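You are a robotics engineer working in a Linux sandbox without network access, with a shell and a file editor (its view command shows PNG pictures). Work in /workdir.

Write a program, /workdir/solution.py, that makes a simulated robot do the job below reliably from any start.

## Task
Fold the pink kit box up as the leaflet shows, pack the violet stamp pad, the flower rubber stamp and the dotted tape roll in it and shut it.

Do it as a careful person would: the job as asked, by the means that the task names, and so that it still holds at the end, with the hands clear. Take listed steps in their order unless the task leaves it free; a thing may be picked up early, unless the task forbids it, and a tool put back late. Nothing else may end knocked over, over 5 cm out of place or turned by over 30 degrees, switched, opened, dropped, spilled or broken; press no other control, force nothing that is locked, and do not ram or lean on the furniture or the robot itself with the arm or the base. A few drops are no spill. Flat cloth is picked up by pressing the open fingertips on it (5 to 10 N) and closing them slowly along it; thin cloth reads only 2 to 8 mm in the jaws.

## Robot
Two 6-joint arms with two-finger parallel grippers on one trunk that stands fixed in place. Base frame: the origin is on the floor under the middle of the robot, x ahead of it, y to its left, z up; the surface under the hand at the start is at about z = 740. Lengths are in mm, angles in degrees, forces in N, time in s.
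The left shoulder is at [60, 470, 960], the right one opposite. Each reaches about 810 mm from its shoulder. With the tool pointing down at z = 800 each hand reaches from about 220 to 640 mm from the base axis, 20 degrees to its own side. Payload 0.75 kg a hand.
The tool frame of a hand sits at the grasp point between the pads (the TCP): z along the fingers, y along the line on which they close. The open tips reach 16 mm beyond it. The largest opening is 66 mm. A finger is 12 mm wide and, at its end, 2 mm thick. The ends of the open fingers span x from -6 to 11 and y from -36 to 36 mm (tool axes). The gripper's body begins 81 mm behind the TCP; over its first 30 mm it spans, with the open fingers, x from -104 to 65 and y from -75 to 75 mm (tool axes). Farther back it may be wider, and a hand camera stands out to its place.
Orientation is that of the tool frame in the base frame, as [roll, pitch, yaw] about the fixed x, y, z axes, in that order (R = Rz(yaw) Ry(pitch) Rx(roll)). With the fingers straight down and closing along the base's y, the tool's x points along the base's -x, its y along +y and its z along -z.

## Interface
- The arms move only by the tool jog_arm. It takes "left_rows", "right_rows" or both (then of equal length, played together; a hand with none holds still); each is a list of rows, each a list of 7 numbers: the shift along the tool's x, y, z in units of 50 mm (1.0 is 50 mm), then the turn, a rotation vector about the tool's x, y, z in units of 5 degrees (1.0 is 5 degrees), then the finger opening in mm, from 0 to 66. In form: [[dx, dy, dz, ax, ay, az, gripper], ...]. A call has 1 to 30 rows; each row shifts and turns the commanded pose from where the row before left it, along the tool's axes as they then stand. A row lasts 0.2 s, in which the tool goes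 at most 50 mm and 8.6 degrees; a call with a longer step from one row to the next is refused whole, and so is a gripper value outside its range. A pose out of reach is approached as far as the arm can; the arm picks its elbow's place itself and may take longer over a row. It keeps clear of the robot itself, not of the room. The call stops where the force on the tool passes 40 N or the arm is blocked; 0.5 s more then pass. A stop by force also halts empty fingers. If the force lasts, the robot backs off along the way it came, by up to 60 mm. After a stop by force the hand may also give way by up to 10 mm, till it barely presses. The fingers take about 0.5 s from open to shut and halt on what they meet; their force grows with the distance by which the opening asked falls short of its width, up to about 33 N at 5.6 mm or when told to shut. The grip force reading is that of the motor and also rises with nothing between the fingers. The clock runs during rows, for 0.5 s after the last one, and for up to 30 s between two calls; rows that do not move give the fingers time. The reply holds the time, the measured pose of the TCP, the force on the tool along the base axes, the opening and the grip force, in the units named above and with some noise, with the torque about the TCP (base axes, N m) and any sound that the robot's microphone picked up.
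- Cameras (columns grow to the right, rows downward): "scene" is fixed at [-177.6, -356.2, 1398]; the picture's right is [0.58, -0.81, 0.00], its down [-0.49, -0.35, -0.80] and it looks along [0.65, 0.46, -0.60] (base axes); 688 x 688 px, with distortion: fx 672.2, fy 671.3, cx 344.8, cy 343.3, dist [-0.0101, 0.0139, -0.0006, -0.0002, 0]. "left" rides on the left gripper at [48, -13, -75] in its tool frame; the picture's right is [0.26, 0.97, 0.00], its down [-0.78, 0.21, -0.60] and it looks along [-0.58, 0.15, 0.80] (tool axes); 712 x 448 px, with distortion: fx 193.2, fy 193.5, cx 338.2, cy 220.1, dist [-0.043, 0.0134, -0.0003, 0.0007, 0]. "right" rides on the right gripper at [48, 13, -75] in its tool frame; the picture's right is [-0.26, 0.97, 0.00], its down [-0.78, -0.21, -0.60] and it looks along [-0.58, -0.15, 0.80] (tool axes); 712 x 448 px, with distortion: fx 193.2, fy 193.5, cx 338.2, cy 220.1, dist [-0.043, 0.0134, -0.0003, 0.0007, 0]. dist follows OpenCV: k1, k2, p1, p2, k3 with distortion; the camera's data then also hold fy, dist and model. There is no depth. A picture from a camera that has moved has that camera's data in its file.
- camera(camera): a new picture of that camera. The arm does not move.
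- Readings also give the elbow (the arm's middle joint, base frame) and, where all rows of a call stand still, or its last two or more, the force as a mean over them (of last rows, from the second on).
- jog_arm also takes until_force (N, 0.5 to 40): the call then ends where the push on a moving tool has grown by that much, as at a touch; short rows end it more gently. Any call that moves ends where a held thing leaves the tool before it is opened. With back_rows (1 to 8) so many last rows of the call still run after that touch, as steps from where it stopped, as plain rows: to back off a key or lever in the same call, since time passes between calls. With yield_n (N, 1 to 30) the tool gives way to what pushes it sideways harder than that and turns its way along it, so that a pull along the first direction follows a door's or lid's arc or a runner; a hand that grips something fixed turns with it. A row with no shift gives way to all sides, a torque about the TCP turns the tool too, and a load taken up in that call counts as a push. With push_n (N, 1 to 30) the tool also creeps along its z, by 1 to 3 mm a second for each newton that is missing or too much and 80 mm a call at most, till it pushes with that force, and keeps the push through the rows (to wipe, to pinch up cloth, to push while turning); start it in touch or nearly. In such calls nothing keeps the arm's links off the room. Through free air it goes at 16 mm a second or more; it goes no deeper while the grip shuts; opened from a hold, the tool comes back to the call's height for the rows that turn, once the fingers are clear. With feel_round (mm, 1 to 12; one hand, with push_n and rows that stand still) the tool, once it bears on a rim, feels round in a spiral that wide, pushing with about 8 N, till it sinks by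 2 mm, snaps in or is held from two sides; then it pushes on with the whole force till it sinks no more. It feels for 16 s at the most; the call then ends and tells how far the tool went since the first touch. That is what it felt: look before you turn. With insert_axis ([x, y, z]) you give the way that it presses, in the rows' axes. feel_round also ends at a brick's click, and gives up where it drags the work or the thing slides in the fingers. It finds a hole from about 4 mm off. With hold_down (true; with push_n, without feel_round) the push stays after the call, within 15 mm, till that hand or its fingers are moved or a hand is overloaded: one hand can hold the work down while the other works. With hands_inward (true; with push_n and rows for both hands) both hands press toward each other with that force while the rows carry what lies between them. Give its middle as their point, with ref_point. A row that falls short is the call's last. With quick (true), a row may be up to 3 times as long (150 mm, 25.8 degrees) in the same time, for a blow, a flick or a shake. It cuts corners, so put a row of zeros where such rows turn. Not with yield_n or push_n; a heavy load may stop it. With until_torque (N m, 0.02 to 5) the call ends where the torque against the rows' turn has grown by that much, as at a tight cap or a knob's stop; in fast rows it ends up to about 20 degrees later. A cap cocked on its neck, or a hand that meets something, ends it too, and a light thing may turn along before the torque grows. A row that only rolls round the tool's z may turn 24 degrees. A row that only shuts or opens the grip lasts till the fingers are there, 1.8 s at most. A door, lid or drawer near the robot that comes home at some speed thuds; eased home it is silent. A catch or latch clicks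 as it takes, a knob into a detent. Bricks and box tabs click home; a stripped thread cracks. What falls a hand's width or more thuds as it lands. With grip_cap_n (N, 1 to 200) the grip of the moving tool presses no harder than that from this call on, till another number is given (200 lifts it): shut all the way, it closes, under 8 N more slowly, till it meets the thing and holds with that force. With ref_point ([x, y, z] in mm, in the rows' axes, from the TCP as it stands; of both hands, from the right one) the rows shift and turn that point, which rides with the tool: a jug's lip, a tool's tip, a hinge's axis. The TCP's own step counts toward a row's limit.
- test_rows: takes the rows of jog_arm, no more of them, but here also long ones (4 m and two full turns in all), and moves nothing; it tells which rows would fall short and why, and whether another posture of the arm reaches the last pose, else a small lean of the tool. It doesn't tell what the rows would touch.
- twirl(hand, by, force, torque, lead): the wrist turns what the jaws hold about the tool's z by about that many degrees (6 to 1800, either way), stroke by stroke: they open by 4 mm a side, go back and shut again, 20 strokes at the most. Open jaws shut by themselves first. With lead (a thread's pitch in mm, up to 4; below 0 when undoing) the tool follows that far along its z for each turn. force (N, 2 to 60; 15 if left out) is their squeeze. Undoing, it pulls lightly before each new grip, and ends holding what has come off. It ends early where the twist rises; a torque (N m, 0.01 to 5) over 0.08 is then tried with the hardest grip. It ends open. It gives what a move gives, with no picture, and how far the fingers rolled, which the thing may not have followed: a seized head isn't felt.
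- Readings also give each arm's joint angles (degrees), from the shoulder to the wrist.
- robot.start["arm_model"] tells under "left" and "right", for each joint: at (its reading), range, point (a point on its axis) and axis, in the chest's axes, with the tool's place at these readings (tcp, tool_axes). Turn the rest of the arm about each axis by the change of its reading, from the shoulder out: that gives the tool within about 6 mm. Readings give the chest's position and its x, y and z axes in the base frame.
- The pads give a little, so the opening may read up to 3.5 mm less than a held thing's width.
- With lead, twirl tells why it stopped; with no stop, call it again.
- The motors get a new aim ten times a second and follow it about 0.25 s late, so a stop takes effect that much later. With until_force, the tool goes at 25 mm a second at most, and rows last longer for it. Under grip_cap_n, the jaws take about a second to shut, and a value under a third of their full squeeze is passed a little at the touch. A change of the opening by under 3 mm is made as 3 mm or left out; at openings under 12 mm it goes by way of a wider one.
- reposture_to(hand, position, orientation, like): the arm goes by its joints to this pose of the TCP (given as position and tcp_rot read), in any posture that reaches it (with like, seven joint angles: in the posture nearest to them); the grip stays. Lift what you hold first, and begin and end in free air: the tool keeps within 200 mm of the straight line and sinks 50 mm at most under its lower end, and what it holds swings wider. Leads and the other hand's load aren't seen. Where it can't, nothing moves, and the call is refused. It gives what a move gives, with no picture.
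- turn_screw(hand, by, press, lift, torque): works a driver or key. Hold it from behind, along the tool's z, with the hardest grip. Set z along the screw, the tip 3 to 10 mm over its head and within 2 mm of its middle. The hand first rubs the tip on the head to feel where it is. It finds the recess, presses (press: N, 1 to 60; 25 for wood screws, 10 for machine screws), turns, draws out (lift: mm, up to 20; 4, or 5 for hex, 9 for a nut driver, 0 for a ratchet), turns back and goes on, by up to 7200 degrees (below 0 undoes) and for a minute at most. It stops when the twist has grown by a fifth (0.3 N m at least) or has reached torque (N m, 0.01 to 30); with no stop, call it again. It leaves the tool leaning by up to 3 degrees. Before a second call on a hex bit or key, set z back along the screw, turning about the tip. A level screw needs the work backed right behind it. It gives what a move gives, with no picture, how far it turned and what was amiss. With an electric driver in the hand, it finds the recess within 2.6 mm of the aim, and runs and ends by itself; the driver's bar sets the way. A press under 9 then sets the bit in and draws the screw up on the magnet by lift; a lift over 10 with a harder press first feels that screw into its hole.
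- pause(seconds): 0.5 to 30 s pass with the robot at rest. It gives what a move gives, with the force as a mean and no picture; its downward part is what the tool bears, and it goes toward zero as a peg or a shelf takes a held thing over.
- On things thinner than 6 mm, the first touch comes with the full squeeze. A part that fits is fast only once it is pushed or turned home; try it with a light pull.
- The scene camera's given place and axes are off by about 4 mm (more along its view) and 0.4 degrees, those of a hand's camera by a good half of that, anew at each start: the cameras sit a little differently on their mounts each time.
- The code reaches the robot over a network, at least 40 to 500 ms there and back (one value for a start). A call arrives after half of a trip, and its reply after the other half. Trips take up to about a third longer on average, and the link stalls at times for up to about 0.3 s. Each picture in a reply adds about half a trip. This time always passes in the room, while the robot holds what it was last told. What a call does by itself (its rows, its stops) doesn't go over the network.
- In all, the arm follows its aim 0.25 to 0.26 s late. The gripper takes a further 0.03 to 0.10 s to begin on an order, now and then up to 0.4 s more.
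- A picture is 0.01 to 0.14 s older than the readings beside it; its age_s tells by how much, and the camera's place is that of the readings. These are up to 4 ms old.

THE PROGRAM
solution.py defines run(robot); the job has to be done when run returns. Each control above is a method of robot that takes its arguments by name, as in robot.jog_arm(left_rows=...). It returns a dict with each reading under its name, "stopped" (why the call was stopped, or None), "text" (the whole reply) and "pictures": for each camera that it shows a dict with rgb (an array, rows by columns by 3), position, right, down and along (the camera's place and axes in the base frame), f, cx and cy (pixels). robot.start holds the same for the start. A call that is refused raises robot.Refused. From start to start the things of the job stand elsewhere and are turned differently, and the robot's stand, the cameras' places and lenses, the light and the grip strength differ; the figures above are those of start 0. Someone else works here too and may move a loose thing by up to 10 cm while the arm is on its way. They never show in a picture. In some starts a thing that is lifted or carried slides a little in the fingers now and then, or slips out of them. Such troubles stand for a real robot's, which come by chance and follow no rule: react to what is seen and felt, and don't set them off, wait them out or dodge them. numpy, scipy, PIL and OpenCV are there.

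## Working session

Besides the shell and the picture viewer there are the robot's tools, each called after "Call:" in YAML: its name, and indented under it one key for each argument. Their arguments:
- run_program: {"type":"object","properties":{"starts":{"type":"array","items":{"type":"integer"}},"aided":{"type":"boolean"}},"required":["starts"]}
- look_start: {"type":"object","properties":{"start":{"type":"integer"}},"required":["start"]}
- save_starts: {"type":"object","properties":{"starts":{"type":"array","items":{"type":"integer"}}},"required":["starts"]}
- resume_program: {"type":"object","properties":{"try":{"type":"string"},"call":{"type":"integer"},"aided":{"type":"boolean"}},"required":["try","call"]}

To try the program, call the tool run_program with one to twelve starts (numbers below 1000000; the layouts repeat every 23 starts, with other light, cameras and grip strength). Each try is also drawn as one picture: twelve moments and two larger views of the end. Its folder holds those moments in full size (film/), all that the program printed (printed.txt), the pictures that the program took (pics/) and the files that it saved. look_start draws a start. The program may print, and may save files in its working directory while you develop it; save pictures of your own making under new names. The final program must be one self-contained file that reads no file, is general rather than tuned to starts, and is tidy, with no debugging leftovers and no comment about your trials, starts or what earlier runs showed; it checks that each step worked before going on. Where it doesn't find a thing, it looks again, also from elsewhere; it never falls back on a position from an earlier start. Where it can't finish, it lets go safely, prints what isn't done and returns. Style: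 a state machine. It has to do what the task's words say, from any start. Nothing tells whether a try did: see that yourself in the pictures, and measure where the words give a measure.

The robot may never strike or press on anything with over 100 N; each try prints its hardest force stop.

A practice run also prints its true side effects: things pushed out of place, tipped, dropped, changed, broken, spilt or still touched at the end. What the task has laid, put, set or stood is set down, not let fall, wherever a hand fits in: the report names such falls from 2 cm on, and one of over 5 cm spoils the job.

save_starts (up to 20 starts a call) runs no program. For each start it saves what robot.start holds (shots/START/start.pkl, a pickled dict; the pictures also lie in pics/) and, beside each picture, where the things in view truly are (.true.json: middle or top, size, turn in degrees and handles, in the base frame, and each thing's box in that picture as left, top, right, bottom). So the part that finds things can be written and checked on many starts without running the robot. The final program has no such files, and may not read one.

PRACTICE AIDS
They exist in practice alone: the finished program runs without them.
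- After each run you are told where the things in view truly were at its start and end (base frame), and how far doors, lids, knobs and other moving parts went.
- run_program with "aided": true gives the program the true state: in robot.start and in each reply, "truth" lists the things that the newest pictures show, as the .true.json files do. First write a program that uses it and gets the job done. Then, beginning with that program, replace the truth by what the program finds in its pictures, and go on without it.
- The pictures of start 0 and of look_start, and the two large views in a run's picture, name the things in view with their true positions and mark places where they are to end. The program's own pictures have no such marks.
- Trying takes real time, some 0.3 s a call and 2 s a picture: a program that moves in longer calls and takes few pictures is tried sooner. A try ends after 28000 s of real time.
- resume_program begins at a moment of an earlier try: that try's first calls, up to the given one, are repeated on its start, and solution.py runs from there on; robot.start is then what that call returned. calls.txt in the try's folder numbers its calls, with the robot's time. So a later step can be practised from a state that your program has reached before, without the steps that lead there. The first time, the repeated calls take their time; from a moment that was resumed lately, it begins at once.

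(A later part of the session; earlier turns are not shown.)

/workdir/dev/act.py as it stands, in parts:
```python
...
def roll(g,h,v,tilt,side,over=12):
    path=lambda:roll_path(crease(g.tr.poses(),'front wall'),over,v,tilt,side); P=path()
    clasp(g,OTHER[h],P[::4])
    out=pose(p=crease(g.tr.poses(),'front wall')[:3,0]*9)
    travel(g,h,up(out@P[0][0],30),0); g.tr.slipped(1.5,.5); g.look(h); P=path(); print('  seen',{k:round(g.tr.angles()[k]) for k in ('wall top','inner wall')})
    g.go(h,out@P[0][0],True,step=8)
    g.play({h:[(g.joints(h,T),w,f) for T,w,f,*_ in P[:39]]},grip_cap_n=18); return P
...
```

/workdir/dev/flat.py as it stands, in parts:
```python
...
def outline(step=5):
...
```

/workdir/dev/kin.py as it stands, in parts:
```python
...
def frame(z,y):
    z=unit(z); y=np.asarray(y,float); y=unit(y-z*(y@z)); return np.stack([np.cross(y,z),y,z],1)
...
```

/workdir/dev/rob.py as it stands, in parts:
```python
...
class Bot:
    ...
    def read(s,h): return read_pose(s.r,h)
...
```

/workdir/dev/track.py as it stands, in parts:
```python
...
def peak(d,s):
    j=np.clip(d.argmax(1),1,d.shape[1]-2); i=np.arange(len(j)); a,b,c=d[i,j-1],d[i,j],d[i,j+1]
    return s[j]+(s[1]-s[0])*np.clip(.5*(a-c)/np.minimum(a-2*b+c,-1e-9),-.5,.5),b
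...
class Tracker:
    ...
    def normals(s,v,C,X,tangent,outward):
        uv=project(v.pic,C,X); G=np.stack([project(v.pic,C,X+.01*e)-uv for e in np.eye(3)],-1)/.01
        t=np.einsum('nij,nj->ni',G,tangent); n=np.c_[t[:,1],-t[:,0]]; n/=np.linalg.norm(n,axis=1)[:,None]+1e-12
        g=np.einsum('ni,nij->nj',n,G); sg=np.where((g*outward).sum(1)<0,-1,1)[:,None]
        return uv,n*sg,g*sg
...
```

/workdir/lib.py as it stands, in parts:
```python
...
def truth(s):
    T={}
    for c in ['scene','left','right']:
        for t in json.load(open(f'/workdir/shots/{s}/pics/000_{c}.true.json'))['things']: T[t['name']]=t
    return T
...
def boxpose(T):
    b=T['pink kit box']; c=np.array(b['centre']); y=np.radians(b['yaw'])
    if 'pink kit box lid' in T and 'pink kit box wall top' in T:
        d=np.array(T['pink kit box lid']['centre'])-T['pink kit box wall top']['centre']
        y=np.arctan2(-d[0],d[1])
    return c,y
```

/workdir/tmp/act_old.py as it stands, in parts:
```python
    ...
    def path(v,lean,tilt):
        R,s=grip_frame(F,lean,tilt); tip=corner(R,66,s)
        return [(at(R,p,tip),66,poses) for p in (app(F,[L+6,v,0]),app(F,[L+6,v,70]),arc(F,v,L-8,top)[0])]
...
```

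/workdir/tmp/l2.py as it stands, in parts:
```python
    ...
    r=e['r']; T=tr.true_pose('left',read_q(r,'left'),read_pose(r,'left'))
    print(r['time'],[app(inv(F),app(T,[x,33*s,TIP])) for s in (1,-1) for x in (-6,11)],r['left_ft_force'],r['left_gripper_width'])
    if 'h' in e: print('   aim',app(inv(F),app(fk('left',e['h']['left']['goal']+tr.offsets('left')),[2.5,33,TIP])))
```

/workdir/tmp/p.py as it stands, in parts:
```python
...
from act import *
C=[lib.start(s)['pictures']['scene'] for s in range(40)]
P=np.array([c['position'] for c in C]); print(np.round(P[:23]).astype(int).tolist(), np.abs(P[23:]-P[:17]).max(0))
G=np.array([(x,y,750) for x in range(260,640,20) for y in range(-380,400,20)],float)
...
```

View /workdir/tmp/v.png

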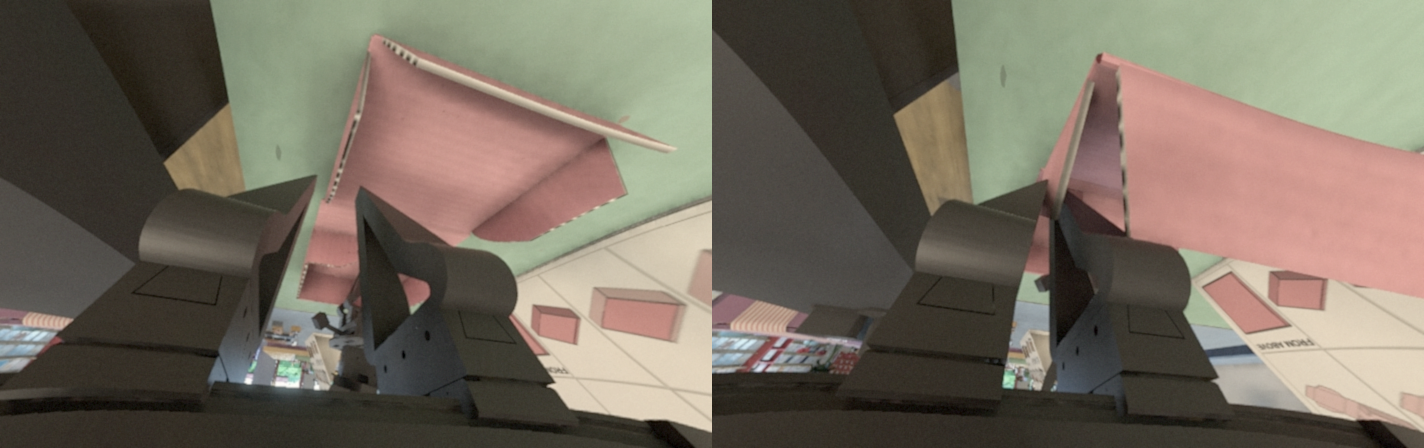

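```bash
mkdir -p /workdir/src; cd /workdir/src; cat > 1_geometry.py <<'E'
"""Folds the pink kit box, packs the stamp pad, the stamp and the tape roll in it and shuts it.

A hinged model of the card is tracked with the hand cameras, together with the errors of the arms'
joints. Card springs back, so each panel is bent past its place and then measured. The job is a state
machine (STATES, at the end): a state checks its own result, and after trouble the hands let go, the
box is found again and the state is tried anew. Lengths are in mm, forces in N, angles in degrees
(joints and the tracker's state in radians).
"""
import re
from collections import Counter
from itertools import product

import cv2
import numpy as np
from numpy import degrees as deg, radians as rad
from numpy.linalg import norm
from scipy.ndimage import distance_transform_edt, map_coordinates
from scipy.spatial.transform import Rotation


class Trouble(Exception):
    """A step has not worked."""


# ---------------------------------------------------------------- poses and arms

HANDS = ('left', 'right')
OTHER = {'left': 'right', 'right': 'left'}
ZERO = np.zeros(3)
DOWN = np.array([0, 0, -1.])
TABLE = 740.
TIP = 16.9                          # from the TCP to the fingertips
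PAD = np.array([2.5, 0, TIP])       # the middle of the shut fingertips
UPPER_ARM, FOREARM, WRIST = np.array([59.55, 300.]), 300., 199.7
TOOL_AXES = np.array([[0, 0, 1.], [0, 1, 0], [-1, 0, 0]])


def turn(vector):
    return cv2.Rodrigues(np.asarray(vector, float))[0]


def turn_of(R):
    return Rotation.from_matrix(R).as_rotvec()


def Rx(a):
    return turn([a, 0, 0])


def Ry(a):
    return turn([0, a, 0])


def Rz(a):
    return turn([0, 0, a])


def unit(v):
    return np.asarray(v, float) / (norm(v) + 1e-12)


def wrap(angle, period=360):
    return (angle + period / 2) % period - period / 2


def pose(R=np.eye(3), p=ZERO):
    T = np.eye(4)
    T[:3, :3], T[:3, 3] = R, p
    return T


def flat_pose(x, y, yaw, z):
    return pose(Rz(rad(yaw)), [x, y, z])


def yaw_of(T):
    return deg(np.arctan2(T[1, 0], T[0, 0]))


def inv(T):
    return pose(T[:3, :3].T, -T[:3, :3].T @ T[:3, 3])


def app(T, points):
    return np.asarray(points, float) @ T[:3, :3].T + T[:3, 3]


def up(T, height):
    return pose(p=[0, 0, height]) @ T


def at(R, place, point):
    """The pose with axes R that has the given point of the tool at the place."""
    return pose(R, np.asarray(place, float) - R @ np.asarray(point, float))


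def between(A, B, t):
    return pose(A[:3, :3] @ turn(t * turn_of(A[:3, :3].T @ B[:3, :3])), A[:3, 3] + t * (B[:3, 3] - A[:3, 3]))


def fingers_down(closing):
    y = unit([closing[0], closing[1], 0])
    return np.stack([np.cross(y, DOWN), y, DOWN], 1)


def pointing(bearing, tilt, roll=0):
    """Tool axes with the fingers tilted from straight down toward the bearing."""
    return Rz(rad(bearing)) @ Ry(rad(90 - tilt)) @ Rx(rad(roll)) @ TOOL_AXES


def lowest_tip(R, opening, side=0):
    """The lowest point of the fingertips, or of the one on the given side, in tool axes."""
    def lowest(values, axis):
        return values.mean() if abs(R[2, axis]) < .02 else values[np.argmin(values * R[2, axis])]
    ys = np.array([side] if side else [-1, 1]) * opening / 2
    return np.array([lowest(np.array([-6., 11]), 0), lowest(ys, 1), TIP])


def shoulder(hand):
    return np.array([60., 470. if hand == 'left' else -470., 960.])


def bearing(hand, place):
    return deg(np.arctan2(place[1] - shoulder(hand)[1], place[0] - shoulder(hand)[0]))


def chain(hand, q):
    """The tool's pose, and a point and the axis of each joint."""
    s = -1 if hand == 'left' else 1
    start, R0 = shoulder(hand), Rz(s * q[0])
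    R1 = R0 @ Ry(q[1])
    elbow, R2 = start + R1 @ [UPPER_ARM[0], 0, UPPER_ARM[1]], R1 @ Ry(q[2] - np.pi / 2)
    wrist, R3 = elbow + R2[:, 0] * FOREARM, R2 @ Rx(s * q[3])
    R4 = R3 @ Ry(q[4])
    T = pose(R4 @ Rx(s * q[5]) @ TOOL_AXES, wrist + R4[:, 0] * WRIST)
    axes = [[0, 0, s], R0[:, 1], R0[:, 1], s * R2[:, 0], R3[:, 1], s * R4[:, 0]]
    return T, np.array([start, start, elbow, wrist, wrist, wrist]), np.array(axes)


def fk(hand, q):
    return chain(hand, q)[0]


def ik(hand, T):
    """The joints for a pose, with the elbow up and the wrist bent down; None out of reach."""
    s = -1 if hand == 'left' else 1
    w = T[:3, 3] - T[:3, 2] * WRIST - shoulder(hand)
    out, upper = np.hypot(w[0], w[1]), norm(UPPER_ARM)
    cosine = (upper ** 2 + w @ w - FOREARM ** 2) / (2 * upper * norm(w))
    if abs(cosine) >= 1:
        return None
    rise = np.arctan2(w[2], out) + np.arccos(cosine)
    dip = np.arctan2(upper * np.sin(rise) - w[2], out - upper * np.cos(rise))
    yaw, lift = np.arctan2(w[1], w[0]), np.arctan2(UPPER_ARM[1], UPPER_ARM[0]) - rise
    M = (Rz(yaw) @ Ry(dip)).T @ T[:3, :3] @ TOOL_AXES.T
    return np.array([s * yaw, lift, dip - lift + np.pi / 2, s * np.arctan2(M[1, 0], -M[2, 0]),
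                     np.arccos(np.clip(M[0, 0], -1, 1)), s * np.arctan2(M[0, 1], M[0, 2])])


def read_pose(reading, hand):
    R = Rotation.from_euler('xyz', reading[hand + '_tcp_rot'], degrees=True).as_matrix()
    return pose(R, reading[hand + '_position'])


def read_joints(reading, hand):
    return rad(np.array(reading[hand + '_joint angles'])[[0, 1, 3, 4, 5, 6]])


# ---------------------------------------------------------------- the card

def mirrored(outline):
    return [(-x, y) for x, y in outline[::-1]]


HALF = 1.4                          # half the card's thickness
SIDE = [(91.5, -68.3), (141, -68.3), (141, 68.3), (91.5, 68.3)]
BACK_EAR = [(95, 68.3), (139, 68.3), (139, 105.5), (128.7, 125), (95, 125)]
FRONT_EAR = [(95, -68.3), (95, -128.8), (129, -128.8), (139, -108), (139, -68.3)]
WING = [(87, 127.3), (96, 129.3), (105.3, 135.6), (116, 148.7), (128, 172), (128, 231), (87, 247.5)]
TAB = [(33, -174.8), (35, -177.8), (66, -177.8), (68, -174.8), (86, -174.8), (88.5, -127.3)]
# name: parent, a point and the axis of the crease, outline; as they lie in the flat blank, front at -y
PANELS = {
    'base': (None, None, None, [(-91.5, -71.5), (91.5, -71.5), (91.5, 71.5), (-91.5, 71.5)]),
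    'right side': ('base', (91.5, 0), (0, -1), SIDE),
    'left side': ('base', (-91.5, 0), (0, 1), mirrored(SIDE)),
    'right back ear': ('right side', (0, 68.3), (1, 0), BACK_EAR),
    'left back ear': ('left side', (0, 68.3), (1, 0), mirrored(BACK_EAR)),
    'right front ear': ('right side', (0, -68.3), (-1, 0), FRONT_EAR),
    'left front ear': ('left side', (0, -68.3), (-1, 0), mirrored(FRONT_EAR)),
    'front wall': ('base', (0, -71.5), (-1, 0), [(-92, -120.7), (92, -120.7), (92, -71.5), (-92, -71.5)]),
    'wall top': ('front wall', (0, -120.7), (-1, 0),
                 [(-88.5, -127.3), (88.5, -127.3), (88.5, -120.7), (-88.5, -120.7)]),
    'inner wall': ('wall top', (0, -127.3), (-1, 0), mirrored(TAB) + TAB),
    'back wall': ('base', (0, 71.5), (1, 0), [(-92, 71.5), (92, 71.5), (92, 120.7), (-92, 120.7)]),
    'lid': ('back wall', (0, 120.7), (1, 0), [(-87.8, 120.7), (87.8, 120.7), (87.8, 254.1), (-87.8, 254.1)]),
    'right wing': ('lid', (87, 0), (0, -1), WING),
    'left wing': ('lid', (-87, 0), (0, 1), mirrored(WING)),
    'flap': ('lid', (0, 253.3), (1, 0), [(-82.4, 253.3), (82.4, 253.3), (70.4, 294.3), (-70.4, 294.3)]),
}
NAMES = list(PANELS)
HINGES = NAMES[1:]
DEPTH = {'right side': 49.5, 'left side': 49.5, 'right wing': 41, 'left wing': 41, 'flap': 41, 'wall top': 54.1}
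WALL, LID = 49.2, 133.              # height of the front and back walls, length of the lid


def panel_poses(box, angles):
    poses = {'base': box}
    for name in HINGES:
        parent, point, axis, _ = PANELS[name]
        R, p = turn(np.array([*axis, 0.]) * rad(angles.get(name, 0))), np.array([*point, 0.])
        poses[name] = poses[parent] @ pose(R, p - R @ p)
    return poses


def crease(poses, name):
    """Axes on a crease: x toward the panel as it lies flat, y along the crease, z off its parent."""
    parent, point, axis, _ = PANELS[name]
    axis = np.array([*axis, 0.])
    return poses[parent] @ pose(np.stack([np.cross(-DOWN, axis), -axis, -DOWN], 1), [*point, 0])


def radial(angle):
    """In a crease's axes: the way along a panel that stands at the angle, and the way it folds."""
    c, s = np.cos(rad(angle)), np.sin(rad(angle))
    return np.array([c, 0, s]), np.array([-s, 0, c])


def lineage(name):
    return [] if name == 'base' else lineage(PANELS[name][0]) + [name]


def subdivided(outline, parts=5):
    a = np.array(outline, float)
    t = np.arange(parts)[None, :, None] / parts
    points = (a[:, None] * (1 - t) + np.roll(a, -1, 0)[:, None] * t).reshape(-1, 2)
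    return np.c_[points, np.zeros(len(points))]


RIMS = {name: subdivided(PANELS[name][3]) for name in NAMES}


def outlines(poses):
    return [app(poses[name], RIMS[name]) for name in NAMES]


def inside(outline, xy):
    a = np.array(outline, float)
    b, x, y = np.roll(a, -1, 0), xy[:, 0:1], xy[:, 1:2]
    with np.errstate(all='ignore'):
        left = x < a[:, 0] + (y - a[:, 1]) * (b[:, 0] - a[:, 0]) / (b[:, 1] - a[:, 1])
    return (((a[:, 1] > y) != (b[:, 1] > y)) & left).sum(1) % 2 == 1


def hidden(poses, eye, points):
    """Whether the rays from the eye through the points meet any panel."""
    met = np.zeros(len(points), bool)
    for name in NAMES:
        back = inv(poses[name])
        e, p = app(back, eye), app(back, points)
        t = e[2] / np.where(np.abs(e[2] - p[:, 2]) < 1e-9, 1e-9, e[2] - p[:, 2])
        met |= (t > 0) & inside(PANELS[name][3], (e + t[:, None] * (p - e))[:, :2])
    return met


E
cat > 2_vision.py <<'E'
# ---------------------------------------------------------------- pictures

CARD_COLOUR = np.array([.4117, .2957, .2927])
CELL = 4.                           # the plan of the table: rows go along x, columns along y
PLAN_X, PLAN_Y = np.arange(120, 780, CELL), np.arange(-600, 600, CELL)
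PLAN = np.stack(np.meshgrid(PLAN_X, PLAN_Y, indexing='ij'), -1)


def project(lens, camera, points):
    """Pixels of points; those far outside the view stay outside it, on their side."""
    d = app(inv(camera), points)
    z = np.maximum(d[..., 2], np.hypot(d[..., 0], d[..., 1]) / 2.8 + 1e-9)
    x, y = d[..., 0] / z, d[..., 1] / z
    k1, k2, p1, p2, k3 = lens['dist']
    r2 = x * x + y * y
    k = 1 + k1 * r2 + k2 * r2 ** 2 + k3 * r2 ** 3
    return np.stack([lens['f'] * (x * k + 2 * p1 * x * y + p2 * (r2 + 2 * x * x)) + lens['cx'],
                     lens['fy'] * (y * k + p1 * (r2 + 2 * y * y) + 2 * p2 * x * y) + lens['cy']], -1)


def sample(image, pixels, order=1):
    return map_coordinates(image, [pixels[..., 1], pixels[..., 0]], order=order, mode='nearest')


def peaks(profiles, places):
    """Place and height of each profile's peak."""
    j, i = np.clip(profiles.argmax(1), 1, profiles.shape[1] - 2), np.arange(len(profiles))
    a, b, c = profiles[i, j - 1], profiles[i, j], profiles[i, j + 1]
    shift = np.clip(.5 * (a - c) / np.minimum(a - 2 * b + c, -1e-9), -.5, .5)
    return places[j] + (places[1] - places[0]) * shift, b


def climb(score, start, steps, halvings):
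    """Raises the score by changing one number at a time, in ever smaller steps."""
    best, top = np.array(start, float), score(start)
    for scale in .5 ** np.arange(halvings):
        for _ in range(12):
            before = top
            for step in np.r_[np.diag(steps), -np.diag(steps)] * scale:
                value = score(best + step)
                if value > top:
                    best, top = best + step, value
            if top == before:
                break
    return best, top


def on_plan(shapes):
    """The cells of the plan under the outlines."""
    mask = np.zeros(PLAN.shape[:2], np.uint8)
    for points in shapes:
        cells = (points[:, 1::-1] - [PLAN_Y[0], PLAN_X[0]]) / CELL
        cv2.fillPoly(mask, [np.round(cells * 16).astype(np.int32)], 1, shift=4)
    return mask > 0


def plan_value(layer, points):
    return sample(layer, (np.asarray(points)[..., 1::-1] - [PLAN_Y[0], PLAN_X[0]]) / CELL)


def distance_to(mask):
    return distance_transform_edt(~mask) * CELL if mask.any() else np.full(mask.shape, 999.)


class View:
    """A hand camera's picture with the arm's readings, and the hues that tell things apart."""

    def __init__(self, hand, picture, reading, gains):
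        self.hand, self.lens = hand, picture
        U, _, V = np.linalg.svd(np.stack([picture['right'], picture['down'], picture['along']], 1))
        self.q, self.tool = read_joints(reading, hand), read_pose(reading, hand)
        self.mount = inv(self.tool) @ pose(U @ V, picture['position'])
        self.opening = reading[hand + '_gripper_width']
        self.rgb = cv2.GaussianBlur(picture['rgb'].astype(np.float32), (0, 0), .6) * np.float32(gains)
        total = self.rgb.sum(-1)
        self.light = total / 3
        self.red = (self.rgb[..., 0] - self.rgb[..., 1]) / (total + 20)
        self.warm = (self.rgb[..., 1] - self.rgb[..., 2]) / (total + 20)
        lit = self.light[np.abs(self.red) > .04]
        self.level = np.percentile(lit, 70) if len(lit) > 50 else 120
        dark = (self.light < .5 * self.level) & (self.red < .05) | (self.light < .25 * self.level)
        self.dark = cv2.dilate(dark.astype(np.uint8), np.ones((3, 3)))
        pink = self.red - np.maximum(self.warm - .045, 0) - np.maximum(-self.warm - .04, 0)
        self.card = np.clip((pink - .035) / .04, -1, 1) * (1 - self.dark)    # 1 card, -1 not, 0 unknown

    def paint(self, camera, shapes):
        mask = np.zeros(self.light.shape, np.uint8)
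        for points in shapes:
            cv2.fillPoly(mask, [np.round(project(self.lens, camera, points) * 16).astype(np.int32)], 1, shift=4)
        return mask

    def from_above(self, camera, layer, height):
        """A layer of the picture laid out on the plan; 0 where it is out of view or seen too flat."""
        points = np.dstack([PLAN, np.full(PLAN.shape[:2], height)])
        pixels = project(self.lens, camera, points).astype(np.float32)
        steep = norm(PLAN - camera[:2, 3], axis=-1) < 2 * (camera[2, 3] - height)
        return cv2.remap(layer.astype(np.float32), pixels[..., 0], pixels[..., 1], cv2.INTER_LINEAR) * steep


def total_under(layer, mask):
    return cv2.mean(layer, mask)[0] * cv2.countNonZero(mask)


# ---------------------------------------------------------------- tracking the box and the arms' errors

# The state: six joint errors and six camera errors for each arm, the box's place and turn, the hinges,
# and the shake of the one picture.
ARM, BOX, ANGLES, SHAKE, SIZE = {'left': 0, 'right': 12}, 24, 30, 44, 50
FINGER_EDGES = [((-1.6, .2, 16), (-23.7, 6.3, -45), 14), ((7.9, 4.1, 16), (16.4, 21.2, -25), 12),
                ((0, .1, 16.3), (6, .1, 16.3), 3)]
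CARRIES = np.array([[hinge in lineage(name) for hinge in HINGES] for name in NAMES])


def edge_samples():
    """Points along the panels' edges, with their outward normals, panels and edge numbers."""
    rows = []
    for k, name in enumerate(NAMES):
        corners = np.array(PANELS[name][3], float)
        for j, (a, b) in enumerate(zip(corners, np.roll(corners, -1, 0))):
            length = norm(b - a)
            for t in np.linspace(3 / length, 1 - 3 / length, int(length / 5) if length >= 8 else 0):
                rows.append(([*(a + t * (b - a)), 0], unit([b[1] - a[1], a[0] - b[0], 0]), k, 20 * k + j))
    return [np.array(column) for column in zip(*rows)]


EDGE_POINT, EDGE_NORMAL, EDGE_PANEL, EDGE_NUMBER = edge_samples()


def twists(frame, x, states):
    """Small motions of frame(x), in its own axes, per unit of each listed state."""
    back, out = inv(frame(x)), np.zeros((6, SIZE))
    for i in states:
        D = back @ frame(x + 1e-5 * np.eye(SIZE)[i])
        out[:, i] = np.array([*D[:3, 3], D[2, 1], D[0, 2], D[1, 0]]) / 1e-5
    return out


def edge_rows(frame, points, slopes, motions):
    """How far edges that are fixed in the frame move in the picture as the frame makes these motions."""
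    return np.c_[slopes @ frame[:3, :3], np.cross(points - frame[:3, 3], slopes) @ frame[:3, :3]] @ motions


def edge_pixels(view, camera, points, tangents):
    """Pixels of edge points, the edges' normals there, and pixels moved along them per mm."""
    pixels = project(view.lens, camera, points)
    G = np.stack([project(view.lens, camera, points + .01 * e) - pixels for e in np.eye(3)], -1) / .01
    t = np.einsum('nij,nj->ni', G, tangents)
    normals = np.c_[t[:, 1], -t[:, 0]] / (norm(t, axis=1)[:, None] + 1e-12)
    return pixels, normals, np.einsum('ni,nij->nj', normals, G)


class Tracker:
    """A Kalman filter that fits the card's and the fingers' outlines to the pictures."""

    def __init__(self):
        self.x, self.postures = np.zeros(SIZE), {}
        self.x[BOX:BOX + 3] = 400, 100, TABLE + HALF
        arm = [*rad([1.5, 1.5, 1.5, 3, 3, 3]), 2.5, 2.5, 3, *rad([.2] * 3)]
        self.P = np.diag(np.array(arm * 2 + [30, 30, .3, 1e-4, 1e-4, rad(6)] + [1e-4] * 20) ** 2)

    def box(self, x=None):
        b = (self.x if x is None else x)[BOX:ANGLES]
        return pose(Rz(b[5]) @ Ry(b[4]) @ Rx(b[3]), b[:3])

    def angles(self, x=None):
        return dict(zip(HINGES, deg((self.x if x is None else x)[ANGLES:SHAKE])))

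    def poses(self, x=None):
        return panel_poses(self.box(x), self.angles(x))

    def crease(self, name):
        return crease(self.poses(), name)

    def offsets(self, hand):
        return self.x[ARM[hand]:ARM[hand] + 6]

    def reset(self, i, value, sigma):
        self.x[i] = value
        self.P[i, :] = self.P[:, i] = 0
        self.P[i, i] = sigma ** 2

    def expect(self, name, angle, sigma):
        self.reset(ANGLES + HINGES.index(name), rad(angle), rad(sigma))

    def place(self, box):
        self.x[[BOX, BOX + 1, BOX + 5]] = box[0, 3], box[1, 3], rad(yaw_of(box))

    def loosen(self, shift):
        """Allows for the box having slid by about so much."""
        free = [BOX, BOX + 1, BOX + 5]
        self.P[free, free] += np.array([shift, shift, rad(shift / 3)]) ** 2

    def true_pose(self, hand, q, tool, x=None):
        errors = (self.x if x is None else x)[ARM[hand]:ARM[hand] + 6]
        return fk(hand, q + errors) @ inv(fk(hand, q)) @ tool

    def mount(self, view, x):
        errors = x[ARM[view.hand] + 6:ARM[view.hand] + 12]
        return pose(p=errors[:3]) @ view.mount @ pose(turn(errors[3:]))

    def camera(self, view, x=None):
        x = self.x if x is None else x
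        shake = pose(turn(x[SHAKE + 3:]), x[SHAKE:SHAKE + 3])
        return self.true_pose(view.hand, view.q, view.tool, x) @ self.mount(view, x) @ shake

    def finger_edges(self, view, x, reach):
        """Measures the fingers' edges: sensitivities, pixel errors and weights."""
        rows = []
        for side, (a, b, count) in product((-1, 1), FINGER_EDGES):
            a, b, core = [np.array([p[0], side * (p[1] + view.opening / 2), p[2]]) for p in (a, b, (3, 1, 0))]
            rows += [(a + t * (b - a), unit(b - a), core) for t in np.linspace(.07, .97, count)]
        points, tangents, cores = [np.array(column) for column in zip(*rows)]
        camera, first = self.mount(view, x), ARM[view.hand] + 6
        pixels, normals, slopes = edge_pixels(view, camera, points, tangents)
        sign = np.sign((normals * (pixels - project(view.lens, camera, cores))).sum(1))[:, None]
        places = np.arange(-reach - 1.5, reach + 1.6, .5)
        light = sample(view.light, pixels[:, None] + (normals * sign)[:, None] * places[:, None])
        errors, strength = peaks((light[:, 4:] - light[:, :-4]) / (light[:, :-4] + 30), places[2:-2])
        J = -edge_rows(camera, points, slopes * sign, twists(lambda y: self.mount(view, y), x, range(first, first + 6)))
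        ok = strength > .35
        return J[ok], errors[ok], np.full(ok.sum(), 3.)

    def skyline(self, view, x):
        """The card's edge points that should be seen against something else."""
        camera, poses = self.camera(view, x), self.poses(x)
        T = np.array([poses[name] for name in NAMES])[EDGE_PANEL]
        middle = np.einsum('nij,nj->ni', T[:, :3, :3], EDGE_POINT) + T[:, :3, 3]
        outward, face = np.einsum('nij,nj->ni', T[:, :3, :3], EDGE_NORMAL), T[:, :3, 2]
        sight, tangents = camera[:3, 3] - middle, np.cross(face, outward)
        lift = face * (HALF * np.sign((sight * face).sum(1)) * ((sight * outward).sum(1) <= 0))[:, None]
        points, beyond = middle + lift, np.cross(tangents, sight)
        beyond *= (np.sign((beyond * (outward + lift)).sum(1)) / (norm(beyond, axis=1) + 1e-9))[:, None]
        pixels, normals, slopes = edge_pixels(view, camera, points, tangents)
        sign = np.where((slopes * beyond).sum(1) < 0, -1, 1)[:, None]
        ok = ((pixels > 4) & (pixels < np.array(view.light.shape[::-1]) - 5)).all(1)
        ok &= sight @ camera[:3, 2] < -.35 * norm(sight, axis=1)
        for gap in (np.full(len(ok), 2.), np.maximum(4 / (norm(slopes, axis=1) + 1e-9), 4)):
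            ok[ok] = ~hidden(poses, camera[:3, 3], points[ok] + beyond[ok] * gap[ok, None])
        return [a[ok] for a in (points, pixels, normals * sign, slopes * sign, EDGE_PANEL, EDGE_NUMBER)]

    def card_edges(self, view, x, sigmas):
        """Measures the card's edges: sensitivities, pixel errors, weights, tolerances; and how many are due."""
        points, pixels, normals, slopes, panel, number = self.skyline(view, x)
        if len(points) < 10:
            raise Trouble('the box is out of view')
        own, poses = [*range(ARM[view.hand], ARM[view.hand] + 12), *range(SHAKE, SIZE)], self.poses(x)
        J = edge_rows(self.box(x), points, slopes, twists(self.box, x, range(BOX, ANGLES)))
        J -= edge_rows(self.camera(view, x), points, slopes, twists(lambda y: self.camera(view, y), x, own))
        for j, name in enumerate(HINGES):
            F = crease(poses, name)
            J[:, ANGLES + j] = CARRIES[panel, j] * (np.cross(points - F[:3, 3], F[:3, 1]) * slopes).sum(1)
        reach = np.clip(sigmas * np.sqrt(((J @ self.P) * J).sum(1)), 2.5, 40)[:, None]
        places = np.arange(-np.ceil(reach.max()) - 2, np.ceil(reach.max()) + 2.1, .5)
        line = pixels[:, None] + normals[:, None] * places[:, None]
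        red, dark, places = sample(view.red, line), sample(view.dark, line, 0), places[2:-2]
        inner, outer = red[:, :-4], red[:, 4:]
        void = (dark[:, :-4] + dark[:, 4:] > 0) | (inner < .01) | (outer > .03) | (np.abs(places) > reach + 1)
        errors, strength = peaks(np.where(void, 0, inner - outer) * (1 - .3 * np.abs(places) / (reach + 1)), places)
        ok = strength > .03
        weights = 4 / (1 + np.bincount(number[ok], minlength=number.max() + 1)[number] / 4)
        due = (~dark[:, 2:-2][:, np.abs(places) < 2.6].any(1)).sum()
        return J[ok], errors[ok], weights[ok], np.maximum(reach[ok, 0] / 5, .5), due

    def update(self, view, fingers=False):
        """Takes a picture in if the model can be fitted to it, and tells whether it could."""
        joints = np.arange(6) + ARM[view.hand]
        moved = np.abs(view.q - self.postures.get(view.hand, view.q + 1)).max()
        self.P[joints, joints] += rad(.25) ** 2 * min(moved / .5, 1)
        self.postures[view.hand] = view.q
        for i, sigma in enumerate([.3] * 3 + [rad(.08)] * 3):
            self.reset(SHAKE + i, 0, sigma)
        x, prior = self.x.copy(), np.linalg.inv(self.P)
        for k, sigmas in enumerate((3, 2.5, 1.7, 1.2, .8, .5, .3, .15, .05)):
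            J, errors, weights, tolerance, due = self.card_edges(view, x, sigmas)
            count, power, step = len(errors), 1 if k < 4 else 2, np.zeros(SIZE)
            if fingers:
                more = self.finger_edges(view, x, max(2, 12 - 2 * k))
                J, errors, weights = [np.r_[a, b] for a, b in zip((J, errors, weights), more)]
                tolerance = np.r_[tolerance, np.full(len(errors) - count, max(.5, 2.5 - .5 * k))]
            for _ in range(8):
                w = weights * (.5 / tolerance / (1 + ((errors - J @ step) / tolerance) ** 2)) ** power
                information = J.T @ (J * w[:, None]) + prior
                step = np.linalg.solve(information, J.T @ (w * errors) - prior @ (x - self.x))
            x = x + step
        view.fit = (np.abs(errors - J @ step)[:count] < 1.2).sum() / max(due, 25)
        if view.fit < .5:
            return False
        P = np.linalg.inv(information)
        self.x, self.P = x, (P + P.T) / 2
        return True

    def search(self, view):
        """Looks for the box, folded as it is, anywhere on the table."""
        seen, found = view.from_above(self.camera(view), view.card, TABLE + HALF), []
        seen, half = np.pad(seen, 80), 80
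        for yaw in range(0, 360, 5):
            shapes = outlines(panel_poses(flat_pose(PLAN_X[half], PLAN_Y[half], yaw, 0), self.angles()))
            card = on_plan(shapes)[:2 * half + 1, :2 * half + 1]
            template = card - .7 * (~card & (distance_to(card) < 24))
            _, top, _, (j, i) = cv2.minMaxLoc(cv2.matchTemplate(np.float32(seen), np.float32(template), cv2.TM_CCORR))
            found.append((top, PLAN_X[i], PLAN_Y[j], yaw))
        self.place(flat_pose(*max(found)[1:], 0))

    def match(self, view, hinges):
        """Moves the box and the given hinges (name: range) till the model covers the picture's pink."""
        camera, x, free = self.camera(view), self.x.copy(), [BOX, BOX + 1, BOX + 5]

        def cover(states, values):
            y = x.copy()
            y[states] = values
            change = norm((y - self.x)[BOX:BOX + 2]) + np.abs(deg(y - self.x)[BOX + 5:SHAKE]).sum()
            return total_under(view.card, view.paint(camera, outlines(self.poses(y)))) - 1.5 * change
        for _ in range(1 + bool(hinges)):
            x[free] = climb(lambda values: cover(free, values), x[free], [12, 12, rad(4)], 4)[0]
            for name, (low, high) in hinges.items():
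                i = ANGLES + HINGES.index(name)
                x[i] = max([x[i], *rad(np.arange(low, high + 1, 3))], key=lambda angle: cover(i, angle))
        self.place(self.box(x))
        self.loosen(4)
        for name in hinges:
            self.expect(name, self.angles(x)[name], 4)


E
cd /workdir; cat > tmp/t1.py <<'E'
import sys,time; sys.path.insert(0,'/workdir'); import lib
exec(open('src/1_geometry.py').read()+open('src/2_vision.py').read())
out=[]; t0=time.time(); S={}
for s in range(0,40):
    st=lib.start(s); T=lib.truth(s); c,yaw=lib.boxpose(T); row=[]
    tr=Tracker()
    for h in HANDS:
        v=View(h,st['pictures'][h],st,np.ones(3)); tr.search(v); tr.match(v,{}); tr.loosen(20)
        try: ok=tr.update(v,True)
        except Trouble: v.fit=0
        B=tr.box(); row.append((int(norm(B[:2,3]-c[:2])),int(wrap(yaw_of(B)-deg(yaw))),round(float(v.fit),2)))
    out.append(f'{s}:{row}')
print(' '.join(out).replace(', ',','),time.time()-t0)
E
python3 tmp/t1.py; df -h /workdir | tail -1
```

```text
0:[(7,-6,1.0),(6,1,1.0)] 1:[(23,-5,0.96),(4,-2,1.03)] 2:[(7,-1,0.98),(6,-1,0.99)] 3:[(1,0,0.84),(4,-1,0.55)] 4:[(6,2,0.97),(17,-2,0.49)] 5:[(17,-3,0.98),(9,2,0.98)] 6:[(3,0,0.97),(30,-3,1.0)] 7:[(9,4,0.99),(132,178,0.41)] 8:[(8,0,0.99),(12,1,0.94)] 9:[(6,-2,0.95),(1,0,0.98)] 10:[(6,-1,0.98),(10,1,0.98)] 11:[(8,-1,1.0),(23,3,0.96)] 12:[(7,-2,0.98),(4,0,0.99)] 13:[(11,0,1.0),(1,0,1.03)] 14:[(18,-4,0.98),(9,1,0.97)] 15:[(1,-1,0.98),(30,-4,0.97)] 16:[(10,0,0.65),(17,3,0.89)] 17:[(6,0,0.99),(17,-2,1.0)] 18:[(29,-4,0.98),(3,0,0.97)] 19:[(8,0,1.02),(4,0,1.03)] 20:[(8,-1,0.98),(3,0,0.98)] 21:[(8,0,0.98),(7,1,1.0)] 22:[(9,0,0.86),(11,-2,0.82)] 23:[(8,-6,0.99),(3,0,1.02)] 24:[(19,-5,1.01),(3,-1,0.98)] 25:[(7,-2,1.0),(7,-1,0.97)] 26:[(2,1,0.98),(4,0,1.02)] 27:[(5,1,0.99),(0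,-1,0.99)] 28:[(17,-3,0.98),(6,1,0.98)] 29:[(3,0,0.94),(237,68,0.16)] 30:[(10,4,0.98),(5,-1,0.95)] 31:[(7,-1,0.98),(13,1,1.03)] 32:[(5,-2,0.98),(10,0,0.97)] 33:[(4,-1,0.99),(6,1,0.98)] 34:[(9,-1,0.99),(27,3,0.98)] 35:[(8,-2,0.97),(8,0,1.0)] 36:[(9,1,0.97),(1,1,1.01)] 37:[(13,-4,0.98),(16,2,0.99)] 38:[(1,0,1.01),(30,-4,0.99)] 39:[(12,1,0.71),(26,4,0.91)] 23.692485332489014
/dev/vda        252G  2.9G   79G   4% /
```

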